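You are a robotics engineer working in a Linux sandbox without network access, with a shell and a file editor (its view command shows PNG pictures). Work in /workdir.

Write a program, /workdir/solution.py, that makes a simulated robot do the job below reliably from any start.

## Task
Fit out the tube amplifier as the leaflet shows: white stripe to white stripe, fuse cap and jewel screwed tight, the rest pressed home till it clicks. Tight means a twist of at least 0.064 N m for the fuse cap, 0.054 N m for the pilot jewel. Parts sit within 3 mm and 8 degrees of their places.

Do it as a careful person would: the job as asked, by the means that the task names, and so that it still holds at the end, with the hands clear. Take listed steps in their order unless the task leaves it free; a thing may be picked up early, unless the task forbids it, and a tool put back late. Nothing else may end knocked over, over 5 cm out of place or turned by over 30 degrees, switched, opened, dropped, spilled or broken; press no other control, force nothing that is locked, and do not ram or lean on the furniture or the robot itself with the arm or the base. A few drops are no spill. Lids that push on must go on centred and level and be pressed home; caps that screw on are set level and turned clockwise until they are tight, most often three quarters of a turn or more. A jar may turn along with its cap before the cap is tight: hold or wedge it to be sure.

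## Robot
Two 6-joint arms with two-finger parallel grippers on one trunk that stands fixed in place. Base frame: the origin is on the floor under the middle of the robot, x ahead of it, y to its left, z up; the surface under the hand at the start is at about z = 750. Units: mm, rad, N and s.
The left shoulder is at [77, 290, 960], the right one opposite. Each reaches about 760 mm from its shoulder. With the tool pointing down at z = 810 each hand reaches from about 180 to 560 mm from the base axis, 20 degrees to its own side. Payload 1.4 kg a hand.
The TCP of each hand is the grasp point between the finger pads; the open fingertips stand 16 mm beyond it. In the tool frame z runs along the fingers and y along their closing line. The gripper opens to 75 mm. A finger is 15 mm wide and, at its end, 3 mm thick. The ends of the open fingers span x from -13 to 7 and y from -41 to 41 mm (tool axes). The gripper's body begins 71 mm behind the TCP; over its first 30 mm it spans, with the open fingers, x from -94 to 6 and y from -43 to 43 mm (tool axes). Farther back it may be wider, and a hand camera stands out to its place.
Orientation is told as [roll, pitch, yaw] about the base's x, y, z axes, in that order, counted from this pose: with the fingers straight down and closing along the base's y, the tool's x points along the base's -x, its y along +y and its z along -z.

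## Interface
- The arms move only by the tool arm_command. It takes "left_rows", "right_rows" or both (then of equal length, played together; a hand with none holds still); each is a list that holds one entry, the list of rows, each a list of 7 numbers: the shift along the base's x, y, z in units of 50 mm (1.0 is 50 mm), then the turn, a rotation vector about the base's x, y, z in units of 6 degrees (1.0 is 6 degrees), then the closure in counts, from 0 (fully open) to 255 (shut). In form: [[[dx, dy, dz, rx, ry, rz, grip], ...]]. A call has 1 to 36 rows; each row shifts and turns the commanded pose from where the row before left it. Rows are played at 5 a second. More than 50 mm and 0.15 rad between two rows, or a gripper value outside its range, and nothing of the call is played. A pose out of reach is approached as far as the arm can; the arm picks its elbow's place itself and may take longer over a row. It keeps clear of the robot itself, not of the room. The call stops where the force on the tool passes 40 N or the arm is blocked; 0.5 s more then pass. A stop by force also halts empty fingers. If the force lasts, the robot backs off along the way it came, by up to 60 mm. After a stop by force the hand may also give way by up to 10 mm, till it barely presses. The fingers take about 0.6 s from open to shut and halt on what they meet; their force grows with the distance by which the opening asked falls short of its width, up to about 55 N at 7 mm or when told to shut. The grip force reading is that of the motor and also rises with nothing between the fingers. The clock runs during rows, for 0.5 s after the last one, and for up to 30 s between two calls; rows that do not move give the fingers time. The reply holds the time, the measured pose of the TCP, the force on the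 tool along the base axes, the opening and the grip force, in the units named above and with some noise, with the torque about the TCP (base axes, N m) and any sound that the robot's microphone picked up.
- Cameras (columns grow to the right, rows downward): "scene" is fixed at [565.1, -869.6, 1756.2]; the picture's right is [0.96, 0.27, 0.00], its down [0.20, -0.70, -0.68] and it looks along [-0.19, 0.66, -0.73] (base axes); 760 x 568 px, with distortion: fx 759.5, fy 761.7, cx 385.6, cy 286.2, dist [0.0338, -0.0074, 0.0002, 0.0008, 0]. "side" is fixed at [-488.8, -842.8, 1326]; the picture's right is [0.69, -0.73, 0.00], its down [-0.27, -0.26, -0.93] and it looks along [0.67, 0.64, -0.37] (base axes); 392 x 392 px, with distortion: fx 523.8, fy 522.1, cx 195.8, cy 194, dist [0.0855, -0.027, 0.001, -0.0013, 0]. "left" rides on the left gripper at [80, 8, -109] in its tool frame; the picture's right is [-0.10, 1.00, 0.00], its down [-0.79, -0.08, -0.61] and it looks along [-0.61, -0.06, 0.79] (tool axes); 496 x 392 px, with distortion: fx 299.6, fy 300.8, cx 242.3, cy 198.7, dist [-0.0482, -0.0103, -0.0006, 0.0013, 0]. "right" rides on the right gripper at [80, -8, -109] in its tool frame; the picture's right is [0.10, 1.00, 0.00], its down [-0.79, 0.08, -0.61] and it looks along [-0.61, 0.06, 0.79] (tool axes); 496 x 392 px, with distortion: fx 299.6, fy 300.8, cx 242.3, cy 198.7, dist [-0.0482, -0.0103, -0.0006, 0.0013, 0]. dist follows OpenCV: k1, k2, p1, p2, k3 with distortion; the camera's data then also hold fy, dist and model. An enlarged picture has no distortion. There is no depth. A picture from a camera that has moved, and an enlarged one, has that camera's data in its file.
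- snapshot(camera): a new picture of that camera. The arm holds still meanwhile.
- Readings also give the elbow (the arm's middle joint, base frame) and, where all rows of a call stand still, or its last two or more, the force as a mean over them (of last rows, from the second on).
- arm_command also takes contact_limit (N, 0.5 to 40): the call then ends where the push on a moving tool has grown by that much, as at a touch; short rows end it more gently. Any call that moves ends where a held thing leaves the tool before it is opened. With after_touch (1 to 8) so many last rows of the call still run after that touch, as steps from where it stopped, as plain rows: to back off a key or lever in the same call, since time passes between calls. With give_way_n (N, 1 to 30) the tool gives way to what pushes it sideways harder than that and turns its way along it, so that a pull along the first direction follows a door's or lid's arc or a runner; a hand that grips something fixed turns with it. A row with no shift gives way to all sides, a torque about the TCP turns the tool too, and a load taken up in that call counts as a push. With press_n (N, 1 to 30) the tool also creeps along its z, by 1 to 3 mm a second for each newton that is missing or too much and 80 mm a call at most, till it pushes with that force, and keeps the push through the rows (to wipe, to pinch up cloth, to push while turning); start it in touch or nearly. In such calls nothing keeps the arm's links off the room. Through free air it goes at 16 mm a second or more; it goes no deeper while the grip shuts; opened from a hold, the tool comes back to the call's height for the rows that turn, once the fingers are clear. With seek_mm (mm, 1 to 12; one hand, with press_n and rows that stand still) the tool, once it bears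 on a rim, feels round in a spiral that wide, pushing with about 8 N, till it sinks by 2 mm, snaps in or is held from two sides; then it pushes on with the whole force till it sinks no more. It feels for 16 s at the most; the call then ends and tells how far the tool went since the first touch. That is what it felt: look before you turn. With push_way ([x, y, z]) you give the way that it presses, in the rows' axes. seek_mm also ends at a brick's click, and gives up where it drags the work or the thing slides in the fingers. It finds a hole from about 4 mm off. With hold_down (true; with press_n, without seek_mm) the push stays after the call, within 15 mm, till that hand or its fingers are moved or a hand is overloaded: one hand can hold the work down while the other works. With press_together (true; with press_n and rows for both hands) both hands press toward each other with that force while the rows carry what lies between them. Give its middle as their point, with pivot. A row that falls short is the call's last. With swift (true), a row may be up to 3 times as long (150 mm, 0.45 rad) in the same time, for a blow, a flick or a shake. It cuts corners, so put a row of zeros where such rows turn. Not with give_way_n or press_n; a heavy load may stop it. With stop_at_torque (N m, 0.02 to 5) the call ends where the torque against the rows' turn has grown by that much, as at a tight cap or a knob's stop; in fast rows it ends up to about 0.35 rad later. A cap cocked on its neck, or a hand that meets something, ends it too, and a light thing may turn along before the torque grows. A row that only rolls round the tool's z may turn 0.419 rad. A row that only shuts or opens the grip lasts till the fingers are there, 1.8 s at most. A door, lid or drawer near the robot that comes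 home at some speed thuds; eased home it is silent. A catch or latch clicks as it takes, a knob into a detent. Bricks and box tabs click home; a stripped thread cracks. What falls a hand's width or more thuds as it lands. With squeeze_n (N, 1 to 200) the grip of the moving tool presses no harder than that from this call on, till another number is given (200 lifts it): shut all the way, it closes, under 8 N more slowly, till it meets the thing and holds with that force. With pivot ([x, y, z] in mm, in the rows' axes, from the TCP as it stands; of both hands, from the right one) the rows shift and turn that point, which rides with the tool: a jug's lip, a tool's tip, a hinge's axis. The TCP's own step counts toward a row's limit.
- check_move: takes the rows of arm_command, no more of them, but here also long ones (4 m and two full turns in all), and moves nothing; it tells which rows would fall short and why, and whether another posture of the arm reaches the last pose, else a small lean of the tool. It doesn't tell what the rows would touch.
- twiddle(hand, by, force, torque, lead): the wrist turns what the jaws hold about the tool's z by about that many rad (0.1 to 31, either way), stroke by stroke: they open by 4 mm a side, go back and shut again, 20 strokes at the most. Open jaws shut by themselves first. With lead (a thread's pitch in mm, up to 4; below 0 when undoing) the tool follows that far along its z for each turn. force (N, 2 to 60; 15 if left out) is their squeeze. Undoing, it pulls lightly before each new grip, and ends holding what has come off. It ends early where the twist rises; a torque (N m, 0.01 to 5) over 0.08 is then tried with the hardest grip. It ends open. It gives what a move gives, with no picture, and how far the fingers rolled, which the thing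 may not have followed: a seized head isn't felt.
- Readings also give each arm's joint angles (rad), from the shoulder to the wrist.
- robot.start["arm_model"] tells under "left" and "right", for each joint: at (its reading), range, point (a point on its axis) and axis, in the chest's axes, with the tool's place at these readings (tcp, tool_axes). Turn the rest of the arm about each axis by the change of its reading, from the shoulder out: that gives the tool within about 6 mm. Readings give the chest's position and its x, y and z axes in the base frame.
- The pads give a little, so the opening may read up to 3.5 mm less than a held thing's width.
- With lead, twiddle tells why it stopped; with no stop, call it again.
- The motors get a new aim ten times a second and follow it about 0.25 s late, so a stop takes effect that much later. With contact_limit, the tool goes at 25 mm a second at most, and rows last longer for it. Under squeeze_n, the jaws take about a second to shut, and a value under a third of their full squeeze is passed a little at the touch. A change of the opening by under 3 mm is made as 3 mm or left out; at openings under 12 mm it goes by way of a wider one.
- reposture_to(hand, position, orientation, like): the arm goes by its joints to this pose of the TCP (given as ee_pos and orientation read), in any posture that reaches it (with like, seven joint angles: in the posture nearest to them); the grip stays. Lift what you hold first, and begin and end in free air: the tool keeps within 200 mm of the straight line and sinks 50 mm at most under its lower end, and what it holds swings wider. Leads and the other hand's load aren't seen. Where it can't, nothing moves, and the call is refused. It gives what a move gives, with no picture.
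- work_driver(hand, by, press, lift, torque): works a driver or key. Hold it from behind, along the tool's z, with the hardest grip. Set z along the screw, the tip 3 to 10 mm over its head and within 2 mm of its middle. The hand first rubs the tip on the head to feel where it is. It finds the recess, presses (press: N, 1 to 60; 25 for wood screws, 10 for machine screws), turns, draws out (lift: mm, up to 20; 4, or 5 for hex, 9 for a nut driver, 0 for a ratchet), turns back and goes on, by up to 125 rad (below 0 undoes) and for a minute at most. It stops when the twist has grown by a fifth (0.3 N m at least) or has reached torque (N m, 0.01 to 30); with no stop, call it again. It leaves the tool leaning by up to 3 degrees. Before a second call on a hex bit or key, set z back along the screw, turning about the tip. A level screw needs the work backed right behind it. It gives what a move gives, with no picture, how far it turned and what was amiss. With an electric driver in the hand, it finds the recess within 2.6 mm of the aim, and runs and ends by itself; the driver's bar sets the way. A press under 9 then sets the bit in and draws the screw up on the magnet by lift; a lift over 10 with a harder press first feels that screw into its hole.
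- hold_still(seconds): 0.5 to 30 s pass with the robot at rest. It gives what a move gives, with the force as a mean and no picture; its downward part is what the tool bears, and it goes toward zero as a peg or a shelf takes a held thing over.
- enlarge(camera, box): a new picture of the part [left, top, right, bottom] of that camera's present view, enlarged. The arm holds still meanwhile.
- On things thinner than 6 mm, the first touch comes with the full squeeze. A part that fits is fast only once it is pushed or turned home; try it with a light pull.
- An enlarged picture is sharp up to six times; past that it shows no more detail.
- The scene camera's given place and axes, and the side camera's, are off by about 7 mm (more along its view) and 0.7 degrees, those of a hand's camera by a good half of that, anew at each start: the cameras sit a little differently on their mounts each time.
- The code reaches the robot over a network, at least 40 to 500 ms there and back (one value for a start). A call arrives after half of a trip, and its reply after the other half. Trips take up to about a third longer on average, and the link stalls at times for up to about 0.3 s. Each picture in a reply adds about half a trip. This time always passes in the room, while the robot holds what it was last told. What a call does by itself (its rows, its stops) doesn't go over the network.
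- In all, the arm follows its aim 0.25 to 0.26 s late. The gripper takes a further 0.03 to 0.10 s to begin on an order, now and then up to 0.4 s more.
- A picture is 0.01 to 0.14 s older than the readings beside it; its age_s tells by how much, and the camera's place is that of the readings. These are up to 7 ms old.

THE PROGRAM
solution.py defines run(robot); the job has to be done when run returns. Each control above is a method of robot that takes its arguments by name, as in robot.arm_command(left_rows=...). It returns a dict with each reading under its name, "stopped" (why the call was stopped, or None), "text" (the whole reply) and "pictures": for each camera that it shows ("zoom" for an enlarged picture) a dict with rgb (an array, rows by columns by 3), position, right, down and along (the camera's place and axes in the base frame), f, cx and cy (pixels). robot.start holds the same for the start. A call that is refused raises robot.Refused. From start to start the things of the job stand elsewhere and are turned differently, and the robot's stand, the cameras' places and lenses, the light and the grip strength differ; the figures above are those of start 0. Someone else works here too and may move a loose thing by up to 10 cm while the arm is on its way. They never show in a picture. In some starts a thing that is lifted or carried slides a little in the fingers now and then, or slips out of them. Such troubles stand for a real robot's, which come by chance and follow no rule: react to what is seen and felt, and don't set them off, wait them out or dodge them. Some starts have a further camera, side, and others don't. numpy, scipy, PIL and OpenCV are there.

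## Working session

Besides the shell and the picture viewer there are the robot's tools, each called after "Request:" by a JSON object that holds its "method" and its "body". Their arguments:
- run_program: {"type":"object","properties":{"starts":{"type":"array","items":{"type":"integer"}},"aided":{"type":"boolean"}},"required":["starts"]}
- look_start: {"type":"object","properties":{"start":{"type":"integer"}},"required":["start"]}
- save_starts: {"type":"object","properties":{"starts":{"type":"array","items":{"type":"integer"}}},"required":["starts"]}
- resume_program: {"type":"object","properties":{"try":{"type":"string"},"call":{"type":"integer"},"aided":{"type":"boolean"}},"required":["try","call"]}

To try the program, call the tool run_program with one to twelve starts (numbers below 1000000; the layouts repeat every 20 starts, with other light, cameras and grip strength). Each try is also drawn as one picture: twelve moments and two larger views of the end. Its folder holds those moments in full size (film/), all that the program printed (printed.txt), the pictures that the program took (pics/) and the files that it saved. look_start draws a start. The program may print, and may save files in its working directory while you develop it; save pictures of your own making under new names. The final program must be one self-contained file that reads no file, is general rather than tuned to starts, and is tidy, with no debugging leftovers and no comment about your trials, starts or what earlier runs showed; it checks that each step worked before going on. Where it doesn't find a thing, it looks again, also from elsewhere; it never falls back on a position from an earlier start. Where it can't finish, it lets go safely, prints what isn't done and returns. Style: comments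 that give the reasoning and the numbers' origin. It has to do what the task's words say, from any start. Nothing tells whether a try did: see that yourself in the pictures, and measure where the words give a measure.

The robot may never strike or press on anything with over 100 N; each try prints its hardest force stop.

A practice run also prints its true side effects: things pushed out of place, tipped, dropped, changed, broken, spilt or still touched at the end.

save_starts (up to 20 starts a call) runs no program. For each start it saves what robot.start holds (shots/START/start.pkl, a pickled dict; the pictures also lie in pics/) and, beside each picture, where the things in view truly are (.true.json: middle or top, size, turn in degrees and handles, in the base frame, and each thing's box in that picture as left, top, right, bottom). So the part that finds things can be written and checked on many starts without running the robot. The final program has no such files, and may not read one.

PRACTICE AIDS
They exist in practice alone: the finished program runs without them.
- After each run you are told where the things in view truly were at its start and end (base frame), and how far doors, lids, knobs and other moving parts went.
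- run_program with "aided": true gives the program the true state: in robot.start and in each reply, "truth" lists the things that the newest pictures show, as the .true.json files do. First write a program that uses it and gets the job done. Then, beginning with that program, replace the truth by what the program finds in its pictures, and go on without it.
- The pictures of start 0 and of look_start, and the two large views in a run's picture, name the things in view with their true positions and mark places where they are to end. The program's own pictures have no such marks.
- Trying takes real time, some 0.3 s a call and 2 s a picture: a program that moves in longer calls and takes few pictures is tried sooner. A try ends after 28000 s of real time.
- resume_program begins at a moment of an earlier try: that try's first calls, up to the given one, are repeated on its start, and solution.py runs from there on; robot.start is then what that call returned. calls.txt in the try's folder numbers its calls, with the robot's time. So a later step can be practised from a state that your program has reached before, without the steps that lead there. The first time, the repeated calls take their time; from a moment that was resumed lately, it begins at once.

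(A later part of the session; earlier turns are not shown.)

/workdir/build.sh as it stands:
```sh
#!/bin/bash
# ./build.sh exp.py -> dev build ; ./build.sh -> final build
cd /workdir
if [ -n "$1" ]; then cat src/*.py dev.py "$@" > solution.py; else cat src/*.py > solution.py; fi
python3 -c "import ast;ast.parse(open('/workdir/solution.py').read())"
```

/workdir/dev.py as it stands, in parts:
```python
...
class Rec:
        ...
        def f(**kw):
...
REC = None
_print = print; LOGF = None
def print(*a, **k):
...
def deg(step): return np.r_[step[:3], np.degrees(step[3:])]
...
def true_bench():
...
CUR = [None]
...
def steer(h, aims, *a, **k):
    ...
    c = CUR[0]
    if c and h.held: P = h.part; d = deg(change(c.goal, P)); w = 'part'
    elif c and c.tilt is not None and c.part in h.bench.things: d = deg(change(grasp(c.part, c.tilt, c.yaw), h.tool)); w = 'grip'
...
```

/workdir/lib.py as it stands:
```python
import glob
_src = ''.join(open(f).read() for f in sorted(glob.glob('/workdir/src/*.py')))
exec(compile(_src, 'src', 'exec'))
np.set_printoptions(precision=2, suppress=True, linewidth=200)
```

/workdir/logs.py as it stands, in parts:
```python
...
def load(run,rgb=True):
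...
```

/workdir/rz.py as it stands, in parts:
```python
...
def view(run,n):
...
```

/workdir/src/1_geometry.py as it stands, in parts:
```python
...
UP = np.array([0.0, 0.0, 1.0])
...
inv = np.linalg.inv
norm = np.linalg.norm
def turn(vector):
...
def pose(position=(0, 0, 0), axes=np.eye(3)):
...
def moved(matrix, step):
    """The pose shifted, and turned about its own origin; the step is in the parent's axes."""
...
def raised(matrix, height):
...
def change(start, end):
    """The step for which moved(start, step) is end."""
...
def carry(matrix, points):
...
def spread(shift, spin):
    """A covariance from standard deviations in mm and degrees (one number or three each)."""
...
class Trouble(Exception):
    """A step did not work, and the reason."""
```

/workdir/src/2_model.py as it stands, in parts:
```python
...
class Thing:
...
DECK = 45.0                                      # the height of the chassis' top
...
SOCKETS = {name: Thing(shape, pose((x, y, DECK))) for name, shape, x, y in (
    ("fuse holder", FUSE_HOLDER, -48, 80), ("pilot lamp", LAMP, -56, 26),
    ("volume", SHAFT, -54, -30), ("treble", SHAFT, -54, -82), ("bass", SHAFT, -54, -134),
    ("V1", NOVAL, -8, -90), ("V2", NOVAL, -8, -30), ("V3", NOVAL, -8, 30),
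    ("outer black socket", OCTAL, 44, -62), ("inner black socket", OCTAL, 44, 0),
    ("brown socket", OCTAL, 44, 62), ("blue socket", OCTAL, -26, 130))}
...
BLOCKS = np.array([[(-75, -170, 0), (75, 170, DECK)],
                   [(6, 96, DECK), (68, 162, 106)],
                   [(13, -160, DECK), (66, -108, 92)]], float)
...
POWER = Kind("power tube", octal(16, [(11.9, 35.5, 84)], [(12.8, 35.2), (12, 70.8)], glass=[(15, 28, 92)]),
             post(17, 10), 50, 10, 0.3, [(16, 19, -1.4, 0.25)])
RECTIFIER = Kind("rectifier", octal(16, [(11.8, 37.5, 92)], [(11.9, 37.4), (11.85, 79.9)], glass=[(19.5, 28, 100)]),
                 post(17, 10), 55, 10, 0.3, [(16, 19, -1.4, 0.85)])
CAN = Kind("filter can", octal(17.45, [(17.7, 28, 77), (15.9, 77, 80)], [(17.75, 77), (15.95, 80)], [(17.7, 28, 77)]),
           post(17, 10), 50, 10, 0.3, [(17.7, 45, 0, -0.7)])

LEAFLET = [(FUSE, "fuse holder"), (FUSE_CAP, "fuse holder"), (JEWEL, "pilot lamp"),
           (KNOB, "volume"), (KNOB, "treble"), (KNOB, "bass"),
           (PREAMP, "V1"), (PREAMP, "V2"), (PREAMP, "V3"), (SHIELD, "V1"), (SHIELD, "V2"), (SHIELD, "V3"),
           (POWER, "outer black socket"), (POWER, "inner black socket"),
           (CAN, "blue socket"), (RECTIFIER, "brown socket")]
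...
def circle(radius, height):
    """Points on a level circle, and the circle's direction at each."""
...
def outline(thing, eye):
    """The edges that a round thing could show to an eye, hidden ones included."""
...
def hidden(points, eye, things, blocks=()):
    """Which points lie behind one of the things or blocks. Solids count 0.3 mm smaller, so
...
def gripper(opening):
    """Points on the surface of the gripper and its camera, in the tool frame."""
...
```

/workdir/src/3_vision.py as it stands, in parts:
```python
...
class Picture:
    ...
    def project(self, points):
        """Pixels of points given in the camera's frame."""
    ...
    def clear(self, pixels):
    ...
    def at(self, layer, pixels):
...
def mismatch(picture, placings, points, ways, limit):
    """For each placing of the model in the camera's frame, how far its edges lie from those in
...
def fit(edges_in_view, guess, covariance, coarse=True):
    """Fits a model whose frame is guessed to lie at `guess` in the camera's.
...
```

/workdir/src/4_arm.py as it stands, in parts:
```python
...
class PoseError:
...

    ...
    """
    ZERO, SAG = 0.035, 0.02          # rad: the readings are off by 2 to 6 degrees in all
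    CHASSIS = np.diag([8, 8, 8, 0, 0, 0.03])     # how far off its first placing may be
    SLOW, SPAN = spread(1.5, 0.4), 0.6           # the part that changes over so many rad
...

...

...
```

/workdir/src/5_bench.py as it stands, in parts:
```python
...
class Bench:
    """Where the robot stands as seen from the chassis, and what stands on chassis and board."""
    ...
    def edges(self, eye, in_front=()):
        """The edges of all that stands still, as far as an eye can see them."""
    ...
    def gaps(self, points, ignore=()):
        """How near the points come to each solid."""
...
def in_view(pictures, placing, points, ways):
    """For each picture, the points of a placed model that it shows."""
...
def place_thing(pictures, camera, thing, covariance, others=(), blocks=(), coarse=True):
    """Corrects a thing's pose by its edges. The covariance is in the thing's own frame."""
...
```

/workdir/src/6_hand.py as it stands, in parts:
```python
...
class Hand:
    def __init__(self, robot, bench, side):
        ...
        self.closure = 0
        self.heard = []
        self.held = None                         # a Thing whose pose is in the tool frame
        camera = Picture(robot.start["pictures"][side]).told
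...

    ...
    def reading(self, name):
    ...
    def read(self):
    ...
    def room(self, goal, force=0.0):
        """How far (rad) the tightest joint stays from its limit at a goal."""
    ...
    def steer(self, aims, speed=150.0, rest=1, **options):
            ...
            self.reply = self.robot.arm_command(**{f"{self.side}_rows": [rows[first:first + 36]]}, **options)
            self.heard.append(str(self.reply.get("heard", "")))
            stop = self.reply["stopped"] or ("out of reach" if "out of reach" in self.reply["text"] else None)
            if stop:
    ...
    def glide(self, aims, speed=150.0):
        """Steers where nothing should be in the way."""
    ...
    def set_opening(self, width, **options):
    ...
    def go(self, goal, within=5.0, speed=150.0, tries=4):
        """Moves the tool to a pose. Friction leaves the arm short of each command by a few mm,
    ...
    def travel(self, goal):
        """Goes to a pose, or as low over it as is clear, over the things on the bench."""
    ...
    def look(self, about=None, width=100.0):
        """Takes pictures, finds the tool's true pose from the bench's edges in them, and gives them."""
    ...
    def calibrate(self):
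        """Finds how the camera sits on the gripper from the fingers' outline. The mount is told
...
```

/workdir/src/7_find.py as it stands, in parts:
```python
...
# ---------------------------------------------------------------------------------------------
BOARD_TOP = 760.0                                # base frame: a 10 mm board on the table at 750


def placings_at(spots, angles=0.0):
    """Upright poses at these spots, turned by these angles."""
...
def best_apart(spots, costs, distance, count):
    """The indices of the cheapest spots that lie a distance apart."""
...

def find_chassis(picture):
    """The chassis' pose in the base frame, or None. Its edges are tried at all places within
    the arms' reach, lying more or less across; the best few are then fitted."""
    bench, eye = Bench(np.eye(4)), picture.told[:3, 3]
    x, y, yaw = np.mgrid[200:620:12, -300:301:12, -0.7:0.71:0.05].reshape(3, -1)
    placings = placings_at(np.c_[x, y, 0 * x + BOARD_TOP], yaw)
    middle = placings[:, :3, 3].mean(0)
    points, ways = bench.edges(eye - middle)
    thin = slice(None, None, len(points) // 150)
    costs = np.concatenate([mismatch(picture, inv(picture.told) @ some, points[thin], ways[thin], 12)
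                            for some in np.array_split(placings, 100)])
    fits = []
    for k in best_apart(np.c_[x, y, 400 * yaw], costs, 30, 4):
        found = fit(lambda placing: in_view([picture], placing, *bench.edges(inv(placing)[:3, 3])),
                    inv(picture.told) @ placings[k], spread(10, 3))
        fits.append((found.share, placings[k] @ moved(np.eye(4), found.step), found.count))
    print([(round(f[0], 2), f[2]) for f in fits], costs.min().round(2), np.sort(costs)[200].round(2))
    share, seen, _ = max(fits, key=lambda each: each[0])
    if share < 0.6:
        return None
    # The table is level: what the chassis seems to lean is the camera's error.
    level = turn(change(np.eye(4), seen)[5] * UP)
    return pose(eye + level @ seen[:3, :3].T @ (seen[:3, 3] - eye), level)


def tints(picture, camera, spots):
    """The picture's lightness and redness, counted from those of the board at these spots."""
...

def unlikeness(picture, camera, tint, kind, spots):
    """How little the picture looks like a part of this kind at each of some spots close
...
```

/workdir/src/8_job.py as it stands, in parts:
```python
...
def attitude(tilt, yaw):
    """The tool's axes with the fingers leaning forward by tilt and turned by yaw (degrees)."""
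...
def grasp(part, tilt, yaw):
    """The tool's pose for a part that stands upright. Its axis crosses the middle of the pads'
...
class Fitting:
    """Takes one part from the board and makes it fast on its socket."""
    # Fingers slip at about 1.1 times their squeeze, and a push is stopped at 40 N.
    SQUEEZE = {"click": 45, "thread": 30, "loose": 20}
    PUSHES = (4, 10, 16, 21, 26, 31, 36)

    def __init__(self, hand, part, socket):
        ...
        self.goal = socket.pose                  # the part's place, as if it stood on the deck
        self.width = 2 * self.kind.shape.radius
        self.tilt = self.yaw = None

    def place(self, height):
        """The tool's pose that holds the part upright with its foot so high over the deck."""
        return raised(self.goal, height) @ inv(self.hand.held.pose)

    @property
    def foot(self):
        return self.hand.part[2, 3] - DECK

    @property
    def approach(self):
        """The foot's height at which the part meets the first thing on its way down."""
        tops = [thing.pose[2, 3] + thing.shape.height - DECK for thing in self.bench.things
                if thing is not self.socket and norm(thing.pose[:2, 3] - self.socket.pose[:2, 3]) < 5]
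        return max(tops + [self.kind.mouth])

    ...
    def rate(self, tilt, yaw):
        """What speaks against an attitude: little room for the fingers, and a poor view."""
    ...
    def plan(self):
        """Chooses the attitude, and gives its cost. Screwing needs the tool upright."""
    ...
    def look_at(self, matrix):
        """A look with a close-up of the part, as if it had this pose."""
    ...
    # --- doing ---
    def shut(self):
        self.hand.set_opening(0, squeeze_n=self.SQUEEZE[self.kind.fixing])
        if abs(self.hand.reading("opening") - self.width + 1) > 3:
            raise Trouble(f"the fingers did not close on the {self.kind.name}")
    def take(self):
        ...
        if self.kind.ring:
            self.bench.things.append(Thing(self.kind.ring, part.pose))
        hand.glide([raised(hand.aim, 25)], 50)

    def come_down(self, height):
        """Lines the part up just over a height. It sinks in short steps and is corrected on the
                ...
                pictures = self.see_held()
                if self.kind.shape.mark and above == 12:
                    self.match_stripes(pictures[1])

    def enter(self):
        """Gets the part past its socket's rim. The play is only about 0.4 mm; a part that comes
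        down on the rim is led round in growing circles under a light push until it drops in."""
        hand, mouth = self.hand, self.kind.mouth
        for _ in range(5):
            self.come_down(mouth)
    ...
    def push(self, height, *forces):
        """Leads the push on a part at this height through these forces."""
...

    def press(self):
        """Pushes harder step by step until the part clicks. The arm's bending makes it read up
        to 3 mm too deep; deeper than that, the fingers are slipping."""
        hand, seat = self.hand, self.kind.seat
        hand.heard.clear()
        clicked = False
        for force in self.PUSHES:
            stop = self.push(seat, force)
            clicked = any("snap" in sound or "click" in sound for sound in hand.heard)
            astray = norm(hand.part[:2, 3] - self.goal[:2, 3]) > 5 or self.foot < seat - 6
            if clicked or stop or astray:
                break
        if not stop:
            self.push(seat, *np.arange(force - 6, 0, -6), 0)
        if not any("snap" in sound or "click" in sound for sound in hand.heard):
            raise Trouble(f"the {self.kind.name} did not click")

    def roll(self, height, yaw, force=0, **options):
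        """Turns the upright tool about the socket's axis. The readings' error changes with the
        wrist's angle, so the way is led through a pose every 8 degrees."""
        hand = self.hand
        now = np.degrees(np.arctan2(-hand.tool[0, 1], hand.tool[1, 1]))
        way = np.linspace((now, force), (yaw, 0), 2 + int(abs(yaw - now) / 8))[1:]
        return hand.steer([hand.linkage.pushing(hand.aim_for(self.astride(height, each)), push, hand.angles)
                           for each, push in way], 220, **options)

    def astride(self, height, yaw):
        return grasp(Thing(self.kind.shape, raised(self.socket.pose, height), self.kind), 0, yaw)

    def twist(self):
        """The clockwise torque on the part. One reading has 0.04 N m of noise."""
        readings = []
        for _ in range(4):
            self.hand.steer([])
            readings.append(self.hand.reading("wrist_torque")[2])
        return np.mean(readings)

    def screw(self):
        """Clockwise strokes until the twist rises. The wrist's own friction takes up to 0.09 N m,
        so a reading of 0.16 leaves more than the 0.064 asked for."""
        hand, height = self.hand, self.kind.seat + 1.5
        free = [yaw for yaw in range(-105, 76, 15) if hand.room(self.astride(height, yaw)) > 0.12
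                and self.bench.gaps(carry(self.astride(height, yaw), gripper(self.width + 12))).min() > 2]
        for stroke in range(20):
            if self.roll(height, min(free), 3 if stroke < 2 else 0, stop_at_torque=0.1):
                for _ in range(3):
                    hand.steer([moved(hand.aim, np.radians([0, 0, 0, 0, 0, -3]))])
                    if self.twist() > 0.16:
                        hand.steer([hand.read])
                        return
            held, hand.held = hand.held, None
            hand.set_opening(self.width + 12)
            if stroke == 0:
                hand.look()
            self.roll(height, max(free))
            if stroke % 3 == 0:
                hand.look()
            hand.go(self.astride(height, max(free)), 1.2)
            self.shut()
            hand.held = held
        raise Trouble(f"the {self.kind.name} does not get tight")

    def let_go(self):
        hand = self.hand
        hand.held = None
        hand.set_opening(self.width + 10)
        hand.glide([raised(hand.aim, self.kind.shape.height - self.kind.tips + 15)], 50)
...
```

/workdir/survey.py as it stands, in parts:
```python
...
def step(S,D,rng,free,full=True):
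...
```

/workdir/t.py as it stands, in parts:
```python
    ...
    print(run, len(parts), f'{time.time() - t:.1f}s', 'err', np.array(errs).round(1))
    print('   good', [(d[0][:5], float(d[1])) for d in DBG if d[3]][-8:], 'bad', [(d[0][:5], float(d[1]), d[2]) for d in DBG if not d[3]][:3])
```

```bash
cd /workdir && python3 - <<'EOF'
s=open('/workdir/src/2_model.py').read()
s=s.replace('(17.7, 45, 0, -0.7)','(17.7, 45, -0.05, -1.0)').replace('(16, 19, -1.4, 0.85)','(16, 19, -1.35, 1.05)').replace('(16, 19, -1.4, 0.25)','(16, 19, -1.5, 0.25)')
open('/workdir/src/2_model.py','w').write(s)
s=open('/workdir/src/7_find.py').read()
a=s.index('def unlikeness')
s=s[:a]+'''def likeness(picture, camera, tint, kind, spots):
    """How much the picture looks like a part of this kind, by edges and by colour, at each of
    some spots close together: 0 to 1, or NaN where it is out of view."""
    middle, eye = spots.mean(0), camera[:3, 3]
    thing = Thing(kind.standing, pose(middle))
    points, ways = outline(thing, eye)
    shown = ~hidden(points, eye, [thing])
    points, ways = points[shown][::2] - middle, ways[shown][::2]
    in_sight = picture.clear(picture.project(carry(inv(camera), spots[:, None] + points))).mean(1) > 0.75
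    if not in_sight.any():
        return np.full(len(spots), np.nan)
    like = 1 - mismatch(picture, inv(camera) @ placings_at(spots), points, ways, 4)
    for radius, height, *paint in kind.paint:
        ring = circle(radius, height)[0]
        pixels = picture.project(carry(inv(camera), spots[:, None] + ring[~hidden(ring + middle, eye, [thing])]))
        # Shade changes the lightness more than the redness; print and glints spoil some points.
        misses = norm((picture.at(tint, pixels) - paint) / (1.0, 0.6), axis=2)
        like *= np.exp(-np.percentile(misses, 40, axis=1) ** 2 / 0.5)
    return np.where(in_sight, like, np.nan)


def find_parts(views, bench, wanted):
    """Finds parts of the wanted kinds on the board; a view is a picture and its camera's pose.
    Each kind is tried every 2.5 mm, and the best matches claim their spots first."""
    fixed = [thing for thing in bench.things if not thing.kind]
    tiles = [np.array([x, y, 0]) + np.mgrid[0:30:2.5, 0:30:2.5, 0:1].reshape(3, -1).T
             for x in range(-105, 105, 30) for y in range(-375, 375, 30)]
    tiles = [tile for tile in tiles if (abs(tile[:, :2]) > BLOCKS[0, 1, :2] + 5).any(1).any()]
    spots = np.vstack(tiles)
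    views = [(picture, camera, tints(picture, camera, spots)) for picture, camera in views]
    matches = []
    for kind in dict.fromkeys(wanted):
        likes = np.array([np.concatenate([
            likeness(*view, kind, tile) if norm(tile[0, :2] - view[1][:2, 3]) < 260 else np.nan * tile[:, 0]
            for tile in tiles]) for view in views])
        # A match that is seen from two sides counts for more than one seen once.
        likes = np.nansum(likes, axis=0) / (np.isfinite(likes).sum(0) + 0.2)
        matches += [(likes[k], kind, spots[k]) for k in best_apart(spots, -likes, 15, wanted.count(kind) + 3)]
    parts = []
    for like, kind, spot in sorted(matches, key=lambda match: -match[0]):
        part = Thing(kind.standing, pose(spot), kind)
        free = all(norm(spot[:2] - other.pose[:2, 3]) > kind.shape.radius + other.shape.radius - 5
                   for other in parts + fixed)
        ok = free and sum(other.kind is kind for other in parts) < wanted.count(kind)
        if not free: continue
        fits = [place_thing([picture], camera, part, spread((2, 2, 0.1), 0.05), parts + fixed, BLOCKS, coarse=False)
                for picture, camera, _ in views if norm(spot[:2] - camera[:2, 3]) < 260]
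        DBG.append((kind.name, round(like, 2), spot[:2], ok, round(max(f.share for f, _ in fits), 2)))
        fits = [(found.count * found.share, seen[:3, 3]) for found, seen in fits if found.share > 0.55]
        if like > 0.3 and ok and fits:
            part.pose = pose(np.average([spot for _, spot in fits], 0, [weight for weight, _ in fits]) * (1, 1, 0))
            parts.append(part)
    return parts
DBG = []
'''
open('/workdir/src/7_find.py','w').write(s)
EOF
sed -i "s/(d\[0\]\[:5\], float(d\[1\]))/(d[0][:5], float(d[1]), d[4])/; s/float(d\[1\]), d\[2\])/float(d[1]), d[4], d[2])/; s/\[-8:\]/[-5:]/" t.py; python3 t.py 13:24 13:25 13:26 13:27 13:28 13:29
```

```text
13:24 16 5.3s err [0.1 0.1 0.1 0.5 0.3 0.2 0.1 0.1 0.1 0.1 0.2 0.1 0.3 0.1 7.2 0.1]
   good [('shiel', 0.48, 0.78), ('recti', 0.42, 0.86), ('filte', 0.42, 0.88), ('power', 0.39, 0.63), ('shiel', 0.37, 0.84)] bad [('knob', 0.35, 0.0, array([ 102.5, -345. ])), ('fuse ', 0.33, 0.48, array([ 75. , 247.5])), ('fuse ', 0.33, 0.4, array([ 72.5, 312.5]))]Traceback (most recent call last):
  File "/workdir/t.py", line 5, in <module>
    t = time.time(); parts = find_parts(V, Bench(np.eye(4)), [k for k, _ in LEAFLET])
                             ~~~~~~~~~~^^^^^^^^^^^^^^^^^^^^^^^^^^^^^^^^^^^^^^^^^^^^^^
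  File "src", line 890, in find_parts
ValueError: max() iterable argument is empty
```

```bash
cd /workdir && cat > t2.py <<'EOF'
from lib import *
import pickle
st = pickle.load(open('shots/0/start.pkl', 'rb'))
class R: start = st
b = Bench(pose((392, -20, 759.8)))
for side, s in (('left', 1), ('right', -1)):
    h = Hand(R, b, side)
    for x, y, z, tilt, yaw in [(-60, 275, 215, 3, 0), (-70, 235, 190, 10, 30), (0, 280, 215, 0, 0), (0, 280, 170, 0, 0), (0, 280, 170, 5, 0), (0, 280, 170, 10, 0), (20, 280, 180, 10, 0), (-10, 270, 170, 5, 20), (-10, 300, 170, 5, -20), (-60, 275, 190, 0, 0), (-70, 275, 190, 5, 0), (-80, 275, 190, 5, 0)]:
        T = pose((x, y * s, z), attitude(tilt, yaw * s))
        print(side, (x, y, z, tilt, yaw), round(h.room(T), 2), (T @ h.mount)[:3, 3])
EOF
python3 t2.py
```

```text
left (-60, 275, 215, 3, 0) 0.28 [-145.66  283.37  320.52]
left (-70, 235, 190, 10, 30) 0.44 [-158.95  193.31  284.3 ]
left (0, 280, 215, 0, 0) 0.15 [-80.02 288.37 324.86]
left (0, 280, 170, 0, 0) 0.33 [-80.02 288.37 279.86]
left (0, 280, 170, 5, 0) 0.44 [-89.29 288.37 272.47]
left (0, 280, 170, 10, 0) 0.54 [-97.88 288.37 264.3 ]
left (20, 280, 180, 10, 0) 0.48 [-77.88 288.37 274.3 ]
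left (-10, 270, 170, 5, 20) 0.44 [-96.77 247.33 272.47]
left (-10, 300, 170, 5, -20) 0.45 [-91.04 338.4  272.47]
left (-60, 275, 190, 0, 0) 0.32 [-140.02  283.37  299.86]
left (-70, 275, 190, 5, 0) 0.41 [-159.29  283.37  292.47]
left (-80, 275, 190, 5, 0) 0.41 [-169.29  283.37  292.47]
right (-60, 275, 215, 3, 0) 0.28 [-145.42 -283.2   319.82]
right (-70, 235, 190, 10, 30) 0.46 [-158.58 -193.32  283.63]
right (0, 280, 215, 0, 0) 0.16 [ -79.81 -288.2   324.14]
right (0, 280, 170, 0, 0) 0.33 [ -79.81 -288.2   279.14]
right (0, 280, 170, 5, 0) 0.44 [ -89.02 -288.2   271.77]
right (0, 280, 170, 10, 0) 0.55 [ -97.55 -288.2   263.63]
right (20, 280, 180, 10, 0) 0.49 [ -77.55 -288.2   273.63]
right (-10, 270, 170, 5, 20) 0.45 [ -96.46 -247.26  271.77]
right (-10, 300, 170, 5, -20) 0.45 [ -90.85 -338.15  271.77]
right (-60, 275, 190, 0, 0) 0.32 [-139.81 -283.2   299.14]
right (-70, 275, 190, 5, 0) 0.41 [-159.02 -283.2   291.77]
right (-80, 275, 190, 5, 0) 0.42 [-169.02 -283.2   291.77]
```

```bash
cd /workdir && python3 - <<'EOF'
s=open('/workdir/src/7_find.py').read()
a=s.index('def find_chassis'); b=s.index('def tints')
s=s[:a]+'''def find_chassis(picture):
    """The chassis' pose in the base frame, or None. Its edges are tried at all places within
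    the arms' reach, lying more or less across; the best few are then fitted."""
    bench, eye = Bench(np.eye(4)), picture.told[:3, 3]
    x, y, yaw = np.mgrid[200:620:12, -300:301:12, -0.7:0.71:0.05].reshape(3, -1)
    placings = placings_at(np.c_[x, y, 0 * x + BOARD_TOP], yaw)
    points, ways = bench.edges(eye - placings[:, :3, 3].mean(0))
    thin = slice(None, None, len(points) // 150)
    costs = np.concatenate([mismatch(picture, inv(picture.told) @ some, points[thin], ways[thin], 12)
                            for some in np.array_split(placings, 100)])
    share, seen = 0, None
    for placing in placings[best_apart(np.c_[x, y, 400 * yaw], costs, 30, 4)]:
        found = fit(lambda guess: in_view([picture], guess, *bench.edges(inv(guess)[:3, 3])),
                    inv(picture.told) @ placing, spread(10, 3))
        if found.share > share:
            share, seen = found.share, placing @ moved(np.eye(4), found.step)
    if share < 0.58:                             # clutter alone confirms up to half of the edges
        return None
    # The table is level: what the chassis seems to lean is the camera's error.
    level = turn(change(np.eye(4), seen)[5] * UP)
    return pose(eye + level @ seen[:3, :3].T @ (seen[:3, 3] - eye), level)


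'''+s[b:]
a=s.index('    parts = []\n    for like')
s=s[:a]+'''    parts = []
    for like, kind, spot in sorted(matches, key=lambda match: -match[0]):
        part = Thing(kind.standing, pose(spot), kind)
        free = all(norm(spot[:2] - other.pose[:2, 3]) > kind.shape.radius + other.shape.radius - 5
                   for other in parts + fixed)
        needed = sum(other.kind is kind for other in parts) < wanted.count(kind)
        if like > 0.25 and free and needed and confirm(views, part, parts + fixed):
            parts.append(part)
    for part in parts:                           # once more, now that it is known what hides what
        confirm(views, part, [other for other in parts + fixed if other is not part])
    return parts


def confirm(views, part, others):
    """Fits a part's edges in each view and puts it at the mean place. False if none fits."""
    fits = [place_thing([picture], camera, part, spread((3, 3, 0.1), 0.05), others, BLOCKS)
            for picture, camera in views if norm(part.pose[:2, 3] - camera[:2, 3]) < SIGHT]
    fits = [(found.count * found.share ** 4, seen[:3, 3]) for found, seen in fits if found.share > 0.6]
    if fits:
        weights, spots = zip(*fits)
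        part.pose = pose(np.average(spots, 0, weights) * (1, 1, 0))
    return bool(fits)
'''
s=s.replace('''    views = [(picture, camera, tints(picture, camera, spots)) for picture, camera in views]
''','''    layers = [tints(picture, camera, spots) for picture, camera in views]
''')
s=s.replace('''        likes = np.array([np.concatenate([
            likeness(*view, kind, tile) if norm(tile[0, :2] - view[1][:2, 3]) < 260 else np.nan * tile[:, 0]
            for tile in tiles]) for view in views])
''','''        likes = np.array([np.concatenate([likeness(*view, tint, kind, tile) for tile in tiles])
                          for view, tint in zip(views, layers)])
''')
s=s.replace('''    middle, eye = spots.mean(0), camera[:3, 3]
''','''    middle, eye = spots.mean(0), camera[:3, 3]
    if norm(middle[:2] - eye[:2]) > SIGHT:
        return np.full(len(spots), np.nan)
''')
s=s.replace('''    if not in_sight.any():
        return np.full(len(spots), np.nan)
''','')
s=s.replace('''BOARD_TOP = 760.0                                # base frame: a 10 mm board on the table at 750
''','''BOARD_TOP = 760.0                                # base frame: a 10 mm board on the table at 750
SIGHT = 280.0                                    # farther to a camera's side, parts hide each other
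''')
open('/workdir/src/7_find.py','w').write(s)
EOF
cat > t.py <<'EOF'
from sv import *
import time, sys
for run in sys.argv[1:]:
    V = [(p, c) for p, c, _ in surveys(run)]
    t = time.time(); parts = find_parts(V, Bench(np.eye(4)), [k for k, _ in LEAFLET])
    T = true_parts(); errs = []
    for p in parts:
        q = min(T, key=lambda q: norm(q.pose[:2, 3] - p.pose[:2, 3]))
        errs.append(norm(q.pose[:2, 3] - p.pose[:2, 3]) if q.kind is p.kind else 99)
    print(run, len(parts), f'{time.time() - t:.1f}s', 'err', np.array(errs).round(1))
EOF
python3 t.py 13:24 13:25 13:26 13:27 13:28 13:29
```

```text
13:24 16 9.9s err [0.1 0.1 0.1 0.4 0.2 0.2 0.1 0.1 0.1 0.1 0.2 0.1 0.3 0.1 0.2 0.2]
13:25 16 10.1s err [0.1 0.1 0.1 0.6 0.1 0.  0.1 0.3 0.1 0.1 0.2 0.  0.1 0.4 0.8 0.3]
13:26 16 10.4s err [0.1 0.2 0.1 0.2 0.1 0.4 0.2 0.2 0.1 0.1 0.3 0.1 0.2 0.1 0.3 0. ]
13:27 16 9.6s err [0.1 0.  0.1 0.1 0.2 0.2 0.4 0.2 0.  0.4 0.1 0.2 0.4 0.2 0.1 0.2]
13:28 16 9.7s err [0.1 0.1 0.1 0.1 0.1 0.2 0.2 0.2 0.1 0.1 0.1 0.4 0.2 0.1 0.1 0.3]
13:29 16 9.7s err [0.1 0.1 0.2 0.3 0.1 0.1 0.1 0.2 0.  0.  0.2 0.  0.2 0.1 0.1 0.4]
```

```bash
cd /workdir && python3 - <<'EOF'
s=open('/workdir/src/8_job.py').read()
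s=s.replace('''    SQUEEZE = {"click": 45, "thread": 30, "loose": 20}
    PUSHES = (4, 10, 16, 21, 26, 31, 36)
''','''    SQUEEZE = {"click": 45, "thread": 40, "loose": 20}
    PUSHES = (4, 10, 15, 20, 24, 28, 32, 36, 40)
    TWIST = 0.1                # N m beyond the wrist's friction; 0.064 and 0.054 are asked for
''')
s=s.replace('''        self.width = 2 * self.kind.shape.radius
        self.tilt = self.yaw = None

    def place(self, height):
        """The tool's pose that holds the part upright with its foot so high over the deck."""
        return raised(self.goal, height) @ inv(self.hand.held.pose)

    @property
    def foot(self):
        return self.hand.part[2, 3] - DECK
''','''        self.width = 2 * self.kind.shape.radius
        self.tilt = self.yaw = None
        self.ring = None                         # the part's ring, once it is empty

    def place(self, height):
        """The tool's pose that holds the part upright with its foot so high over the goal."""
        return raised(self.goal, height) @ inv(self.hand.held.pose)

    @property
    def foot(self):
        return self.hand.part[2, 3] - self.goal[2, 3]

    @property
    def heading(self):
        """The tool's yaw in degrees."""
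        return np.degrees(np.arctan2(-self.hand.tool[0, 1], self.hand.tool[1, 1]))
''')
s=s.replace('''    def shut(self):
        self.hand.set_opening(0, squeeze_n=self.SQUEEZE[self.kind.fixing])
''','''    def shut(self, squeeze=None):
        self.hand.set_opening(0, squeeze_n=squeeze or self.SQUEEZE[self.kind.fixing])
''')
s=s.replace('''            self.bench.things.append(Thing(self.kind.ring, part.pose))
''','''            self.ring = Thing(self.kind.ring, part.pose)
            self.bench.things.append(self.ring)
''')
s=s.replace('''    def enter(self):
        """Gets the part past its socket's rim. The play is only about 0.4 mm; a part that comes
        down on the rim is led round in growing circles under a light push until it drops in."""
        hand, mouth = self.hand, self.kind.mouth
''','''    def enter(self, mouth):
        """Gets the part past a rim at this height. The play is only about 0.4 mm; a part that comes
        down on the rim is led round in growing circles under a light push until it drops in."""
        hand = self.hand
''')
a=s.index('    def press(self):'); b=s.index('    def roll(self')
s=s[:a]+'''    def press(self):
        """Pushes harder step by step until the part clicks, and eases off again. The links bend
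        by about 0.3 mm for each newton; a part that reads farther off is slipping."""
        hand, seat = self.hand, self.kind.seat
        for attempt in range(3):
            if attempt:
                self.regrip(seat + 1, self.yaw)
                self.shut(200)
                self.circle(seat, 8, 4, 6)
            for force in self.PUSHES:
                stop = self.push(seat, force)
                astray = norm(hand.part[:2, 3] - self.goal[:2, 3]) > 4 + 0.4 * force or self.foot < seat - 4 - 0.3 * force
                if hand.clicked or stop or astray:
                    break
            self.push(seat, *np.arange(0 if stop else force - 6, 0, -6), 0)
            if hand.clicked:
                return
        raise Trouble(f"the {self.kind.name} did not click")

'''+s[b:]
s=s.replace('''        now = np.degrees(np.arctan2(-hand.tool[0, 1], hand.tool[1, 1]))
        way = np.linspace((now, force), (yaw, 0), 2 + int(abs(yaw - now) / 8))[1:]
''','''        way = np.linspace((self.heading, force), (yaw, 0), 2 + int(abs(yaw - self.heading) / 8))[1:]
''')
a=s.index('    def astride(self')
s=s[:a]+'''    def astride(self, height, yaw):
        """The grasp on the part where it stands in its socket."""
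        return grasp(Thing(self.kind.shape, raised(self.socket.pose, height), self.kind), self.tilt, yaw)

    def regrip(self, height, yaw):
        """Opens round the part in its socket and lines the fingers up anew."""
        hand = self.hand
        hand.held = None
        hand.set_opening(self.width + 12)
        if abs(yaw - self.heading) > 10:
            self.roll(height, yaw)
        if norm(hand.angles - hand.last_look[0]) > 0.15:
            hand.look()
        hand.go(self.astride(height, yaw), 1.2)
        hand.held = Thing(self.kind.shape, inv(hand.tool) @ raised(self.goal, height))

    def screw(self):
        """Clockwise strokes until the twist stops one, and the next one too as soon as it starts.
        The fingers slip before they can strip the thread."""
        hand, height = self.hand, self.kind.seat + 1.5

        def free(yaw):
            tool = self.astride(height, yaw)
            return hand.room(tool) > 0.12 and self.bench.gaps(carry(tool, gripper(self.width + 12))).min() > 2

        first = last = self.yaw
        while first < 75 and free(first + 15):
            first += 15
        while last > -105 and free(last - 15):
            last -= 15
        snug = False
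        for _ in range(20):
            stop = self.roll(height, last, 2.5, stop_at_torque=self.TWIST) or ""
            if snug and "torque" in stop and self.heading > first - 30:
                # A stop lets the wrist spring back, so the last twist is a clockwise one.
                self.roll(height, self.heading - 15)
                return
            snug = "torque" in stop
            self.regrip(height, first)
            self.shut()
        raise Trouble(f"the {self.kind.name} does not get tight")

    def let_go(self):
        hand = self.hand
        hand.held = None
        hand.set_opening(self.width + 10)
        hand.glide([raised(hand.aim, self.kind.shape.height - self.kind.tips + 15)], 50)

    def put_back(self):
        """Stands the part where it came from."""
        hand, rim = self.hand, self.kind.ring.height if self.ring else 0
        self.goal = self.part.pose
        hand.glide([raised(hand.aim, self.kind.shape.height)], 50)
        hand.travel(self.place(rim + 15))
        hand.look()
        if self.ring:
            self.enter(rim)
            self.bench.things.remove(self.ring)
        else:
            self.come_down(0)
        self.push(0, 2, 0)
        self.bench.things.append(self.part)
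        self.let_go()

    def check(self):
        """Looks, if need be twice, whether the part sits where it should."""
        seated = Thing(self.kind.shape, raised(self.goal, self.kind.seat))
        others = self.others()
        self.bench.things.append(seated)
        for _ in range(2):
            pictures = self.look_at(seated.pose)
            found, _ = place_thing(pictures, self.hand.camera, seated, spread((0.4, 0.4, 3), 0.5), others, BLOCKS)
            if found.share > 0.3 and norm(found.step[:3]) < 2:
                return
            self.hand.glide([raised(self.hand.aim, 20)])
        raise Trouble(f"the {self.kind.name} does not sit at its place")

    def bring(self):
        """Takes the part and gets it into its socket. If that fails, it is stood back."""
        hand = self.hand
        try:
            self.take()
            hand.travel(self.place(self.approach + 15))
            hand.look()
            hand.clicked = False
            if self.approach > self.kind.mouth:
                self.come_down(self.approach)
            self.enter(self.kind.mouth)
        except Trouble:
            if hand.held and hand.reading("opening") > self.width - 4:
                self.put_back()
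            else:
                self.let_go()
            raise

    def fasten(self):
        """Makes the part fast, and lets go of it whether that works or not."""
        try:
            if self.kind.fixing == "click":
                self.press()
            elif self.kind.fixing == "thread":
                self.push(self.kind.seat + 2, 4)
                self.screw()
            else:
                self.push(self.kind.seat, 4, 0)
        finally:
            self.let_go()
        self.check()
'''
s=s.replace('''                if self.kind.shape.mark and above == 12:''','''                if self.kind.shape.mark and above == 12 and self.goal is not self.part.pose:''')
open('/workdir/src/8_job.py','w').write(s)

s=open('/workdir/src/6_hand.py').read()
s=s.replace('''        self.heard = []
''','''        self.clicked = False
''')
s=s.replace('''            self.heard.append(str(self.reply.get("heard", "")))
''','''            self.clicked |= any(sound in str(self.reply.get("heard")) for sound in ("snap", "click"))
''')
open('/workdir/src/6_hand.py','w').write(s)
s=open('/workdir/src/4_arm.py').read()
s=s.replace('np.diag([8, 8, 8, 0, 0, 0.03]) ','np.diag([10, 10, 8, 0, 0, 0.04])')
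open('/workdir/src/4_arm.py','w').write(s)
EOF
cat > src/9_run.py <<'EOF'


# ---------------------------------------------------------------------------------------------
# The whole job
# ---------------------------------------------------------------------------------------------
def locate_chassis(robot):
    """The mean of what the cameras say. If none shows the chassis, the hands move and look again."""
    shots = robot.start["pictures"]
    for shift in (None, (-1, 0, 0.5), (1, 1, 0), (0, -1, 0), (1, -1, -0.5)):
        if shift:
            rows = [[[*(0.5 * np.array(shift)), 0, 0, 0, 0]] * 2]
            robot.arm_command(left_rows=rows, right_rows=rows)
            shots = {name: robot.snapshot(camera=name)["pictures"][name] for name in shots}
        seen = [find_chassis(Picture(shot)) for shot in shots.values()]
        steps = [change(np.eye(4), chassis) for chassis in seen if chassis is not None]
        if steps:
            return moved(np.eye(4), np.median(steps, axis=0))
    raise Trouble("no camera shows the chassis")


class Job:
    # Where the left hand looks at its end of the board from (x, y, z, tilt, yaw); the right
    # hand's places are their mirror images. The first one is also where a hand waits.
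    VIEWPOINTS = ((-65, 275, 195, 3, 0), (-10, 280, 175, 3, 0), (-70, 235, 190, 10, 30), (-40, 320, 190, 5, -20))

    def __init__(self, robot, todo):
        self.todo = todo
        self.bench = Bench(locate_chassis(robot))
        self.hands = [Hand(robot, self.bench, side) for side in ("left", "right")]
        self.busy = None                         # the hand that is not at its waiting place

    def send(self, hand, viewpoint):
        x, y, z, tilt, yaw = viewpoint
        side = 1 if hand.side == "left" else -1
        hand.travel(pose((x, side * y, z), attitude(tilt, side * yaw)))

    def use(self, hand):
        """Only one hand is over the chassis at a time."""
        if self.busy and self.busy is not hand:
            self.send(self.busy, self.VIEWPOINTS[0])
        self.busy = hand

    def survey(self):
        """Finds the parts that are still to be fitted, from two viewpoints or else from four."""
        wanted, views = [kind for kind, _ in self.todo], []
        for viewpoints in (self.VIEWPOINTS[:2], self.VIEWPOINTS[2:]):
            for hand in self.hands:
                self.use(hand)
                hand.set_opening(75)
                for viewpoint in viewpoints:
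                    self.send(hand, viewpoint)
                    views.append((hand.look()[0], hand.camera))
            parts = find_parts(views, self.bench, wanted)
            self.bench.things = [thing for thing in self.bench.things if not thing.kind] + parts
            if len(parts) == len(wanted):
                return

    def choose(self, kind, socket):
        """The easiest part of a kind, for the hand on its side or else for the other one."""
        parts = [thing for thing in self.bench.things if thing.kind is kind]
        for far in (False, True):
            options = [Fitting(self.hands[int((part.pose[1, 3] < 0) != far)], part, socket) for part in parts]
            costs = [option.plan() for option in options]
            if min(costs, default=np.inf) < np.inf:
                return options[int(np.argmin(costs))]
        raise Trouble(f"no {kind.name} is in sight and within reach")

    def fit_next(self):
        """Fits the leaflet's next part. If it can't be brought, the board is looked over anew."""
        kind, name = self.todo[0]
        for tries_left in (2, 1, 0):
            try:
                fitting = self.choose(kind, SOCKETS[name])
                self.use(fitting.hand)
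                fitting.bring()
                break
            except Trouble as trouble:
                if not tries_left:
                    raise
                print(f"Looking again, as {trouble}.")
                self.survey()
        fitting.fasten()
        self.todo.pop(0)

    def run(self):
        for hand in self.hands:
            hand.calibrate()
            hand.look()
        try:
            self.survey()
            while self.todo:
                self.fit_next()
        finally:
            self.use(None)


def run(robot):
    todo = list(LEAFLET)
    try:
        Job(robot, todo).run()
    except (Trouble, robot.Refused) as trouble:
        print(f"Stopped, as {trouble}.")
    if todo:
        print("Not done: " + "; ".join(f"{kind.name} ({name})" for kind, name in todo))
    else:
        print("All parts are fitted.")
EOF
grep -n "set_opening\|def reading\|self.reply = robot.start\|self.aim = self.read" src/6_hand.py
```

```text
8:        self.reply = robot.start
12:        self.aim = self.read                     # the commanded pose, which the arm trails
20:    def reading(self, name):
80:                self.aim = self.read
90:    def set_opening(self, width, **options):
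165:            self.set_opening(width)
```

```bash
cd /workdir && python3 - <<'EOF'
s=open('/workdir/src/8_job.py').read()
s=s.replace('''                self.regrip(seat + 1, self.yaw)
                self.shut(200)
''','''                self.regrip(seat + 1, self.yaw, squeeze=200)
''')
s=s.replace('''    def regrip(self, height, yaw):
        """Opens round the part in its socket and lines the fingers up anew."""''','''    def regrip(self, height, yaw, squeeze=None):
        """Lets go of the part in its socket and takes hold of it anew."""''')
s=s.replace('''        hand.go(self.astride(height, yaw), 1.2)
''','''        hand.go(self.astride(height, yaw), 1.2)
        self.shut(squeeze)
''')
s=s.replace('''            self.regrip(height, first)
            self.shut()
''','''            self.regrip(height, first)
''')
a=s.index('    def put_back(self)'); b=s.index('    def check(self)')
s=s[:a]+'''    def put_back(self):
        """Stands the part where it came from or, failing that, on what is under it."""
        hand, rim = self.hand, self.kind.ring.height if self.ring else 0
        self.socket, self.goal = None, self.part.pose
        try:
            hand.glide([raised(hand.aim, self.kind.shape.height)], 50)
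            hand.travel(self.place(rim + 15))
            hand.look()
            if self.ring:
                self.enter(rim)
                self.bench.things.remove(self.ring)
            else:
                self.come_down(0)
            self.push(0, 2, 0)
            self.bench.things.append(self.part)
        except Trouble:
            hand.steer([raised(hand.aim, -self.foot)], contact_limit=6)
        self.let_go()

'''+s[b:]
s=s.replace('''                if self.kind.shape.mark and above == 12 and self.goal is not self.part.pose:''','''                if self.socket and self.kind.shape.mark and above == 12:''')
open('/workdir/src/8_job.py','w').write(s)

s=open('/workdir/src/9_run.py').read()
a=s.index('def locate_chassis'); b=s.index('class Job')
s=s[:a]+'''def locate_chassis(robot):
    """What the cameras agree on. If none shows the chassis, the hands look from 50 mm aside."""
    shots = robot.start["pictures"]
    for aside in (None, (-1, 0), (1, 0), (0, 1), (0, -1)):
        if aside:
            there, back = ([[[way * aside[0], way * aside[1], 0, 0, 0, 0, 0]] * 2] for way in (0.5, -0.5))
            robot.arm_command(left_rows=there, right_rows=there)
            shots = {name: robot.snapshot(camera=name)["pictures"][name] for name in shots}
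            robot.arm_command(left_rows=back, right_rows=back)
        seen = [find_chassis(Picture(shot)) for shot in shots.values()]
        steps = [change(np.eye(4), chassis) for chassis in seen if chassis is not None]
        if steps:
            return moved(np.eye(4), np.median(steps, axis=0))
    raise Trouble("no camera shows the chassis")


'''+s[b:]
open('/workdir/src/9_run.py','w').write(s)

s=open('/workdir/dev.py').read()
s=s.replace('''def run(robot):
    global REC''','''_run = run
_bring = Fitting.bring
def bring(j):
    print('=====', j.kind.name, j.hand.side, j.part.pose[:2, 3], j.tilt, j.yaw, 't', j.hand.reply['time_s']); CUR[0] = j
    return _bring(j)
Fitting.bring = bring
_fasten = Fitting.fasten
def fasten(j):
    _fasten(j); print('DONE', j.kind.name); CUR[0] = None
Fitting.fasten = fasten
_init = Trouble.__init__
def tinit(e, *a): _init(e, *a); print('TROUBLE', *a); _print('TROUBLE', *a, len(REC.log))
Trouble.__init__ = tinit
_find = find_parts
def find_parts(views, bench, wanted):
    global DRAW, VERB
    pickle.dump(([({k: v for k, v in p.__dict__.items() if k != '_distances'}, c) for p, c in views]), open(f'views{len(REC.log)}.pkl', 'wb'))
    keep = DRAW, VERB; DRAW = VERB = False; parts = _find(views, bench, wanted); DRAW, VERB = keep
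    T = true_bench()[1]
    print('SURVEY', len(parts), 'of', len(wanted), [round(float(min(norm(q.pose[:2, 3] - p.pose[:2, 3]) for q in T if q.kind is p.kind)), 1) for p in parts])
    return parts
_locate = locate_chassis
def locate_chassis(robot):
    c = _locate(robot); print('CHASSIS', deg(change(pose((392, -20, 759.8)), c))); return c
def run(robot):
    global REC''')
s=s.replace("    if c and h.held:","    if c and c.hand is not h: c = None\n    if c and h.held:")
open('/workdir/dev.py','w').write(s)
EOF
cat > exp.py <<'EOF'
def main(robot):
    _run(robot)
EOF
./build.sh exp.py && python3 -m pyflakes solution.py 2>/dev/null | head; cat > t2.py <<'EOF'
from sv import *
import pickle, time
st = pickle.load(open('shots/0/start.pkl', 'rb'))
class R: start = st
j = Job.__new__(Job); j.bench = Bench(pose((392, -20, 759.8))); j.hands = [Hand(R, j.bench, s) for s in ('left', 'right')]
j.bench.things += true_parts()
for kind, name in LEAFLET:
    t = time.time(); f = j.choose(kind, SOCKETS[name]); print(kind.name, name, f.hand.side, f.part.pose[:2, 3], f.tilt, f.yaw, round(f.rate(f.tilt, f.yaw), 2), round(time.time() - t, 1))
    j.bench.things.remove(f.part); j.bench.things.append(Thing(kind.shape, raised(f.goal, kind.seat)))
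    if kind.ring: j.bench.things.append(Thing(kind.ring, f.part.pose))
EOF
python3 t2.py
```

```text
fuse fuse holder left [ -4. 215.] 30 0 0.44 0.7
fuse cap fuse holder left [-64. 215.] 0 60 2.04 0.1
jewel pilot lamp left [-64. 277.] 0 -45 6.07 0.1
knob volume right [ -64. -339.] 20 0 3.89 2.1
knob treble right [ -64. -277.] 20 0 3.9 1.4
knob bass right [ -64. -215.] 20 0 4.0 0.7
preamp tube V1 right [   0. -339.] 20 -15 0.26 2.1
preamp tube V2 right [   0. -277.] 20 0 0.07 1.5
preamp tube V3 right [   0. -215.] 20 0 0.08 0.8
shield V1 right [  64. -339.] 20 0 0.97 2.2
shield V2 right [  64. -277.] 20 0 0.85 1.5
shield V3 right [  64. -215.] 20 15 1.04 0.8
power tube outer black socket left [ 62. 339.] 25 -45 0.69 1.9
power tube inner black socket left [ 62. 277.] 20 -15 0.55 0.8
filter can blue socket left [ -4. 339.] 20 0 0.07 0.8
rectifier brown socket left [ 62. 215.] 20 -45 1.32 0.8
```

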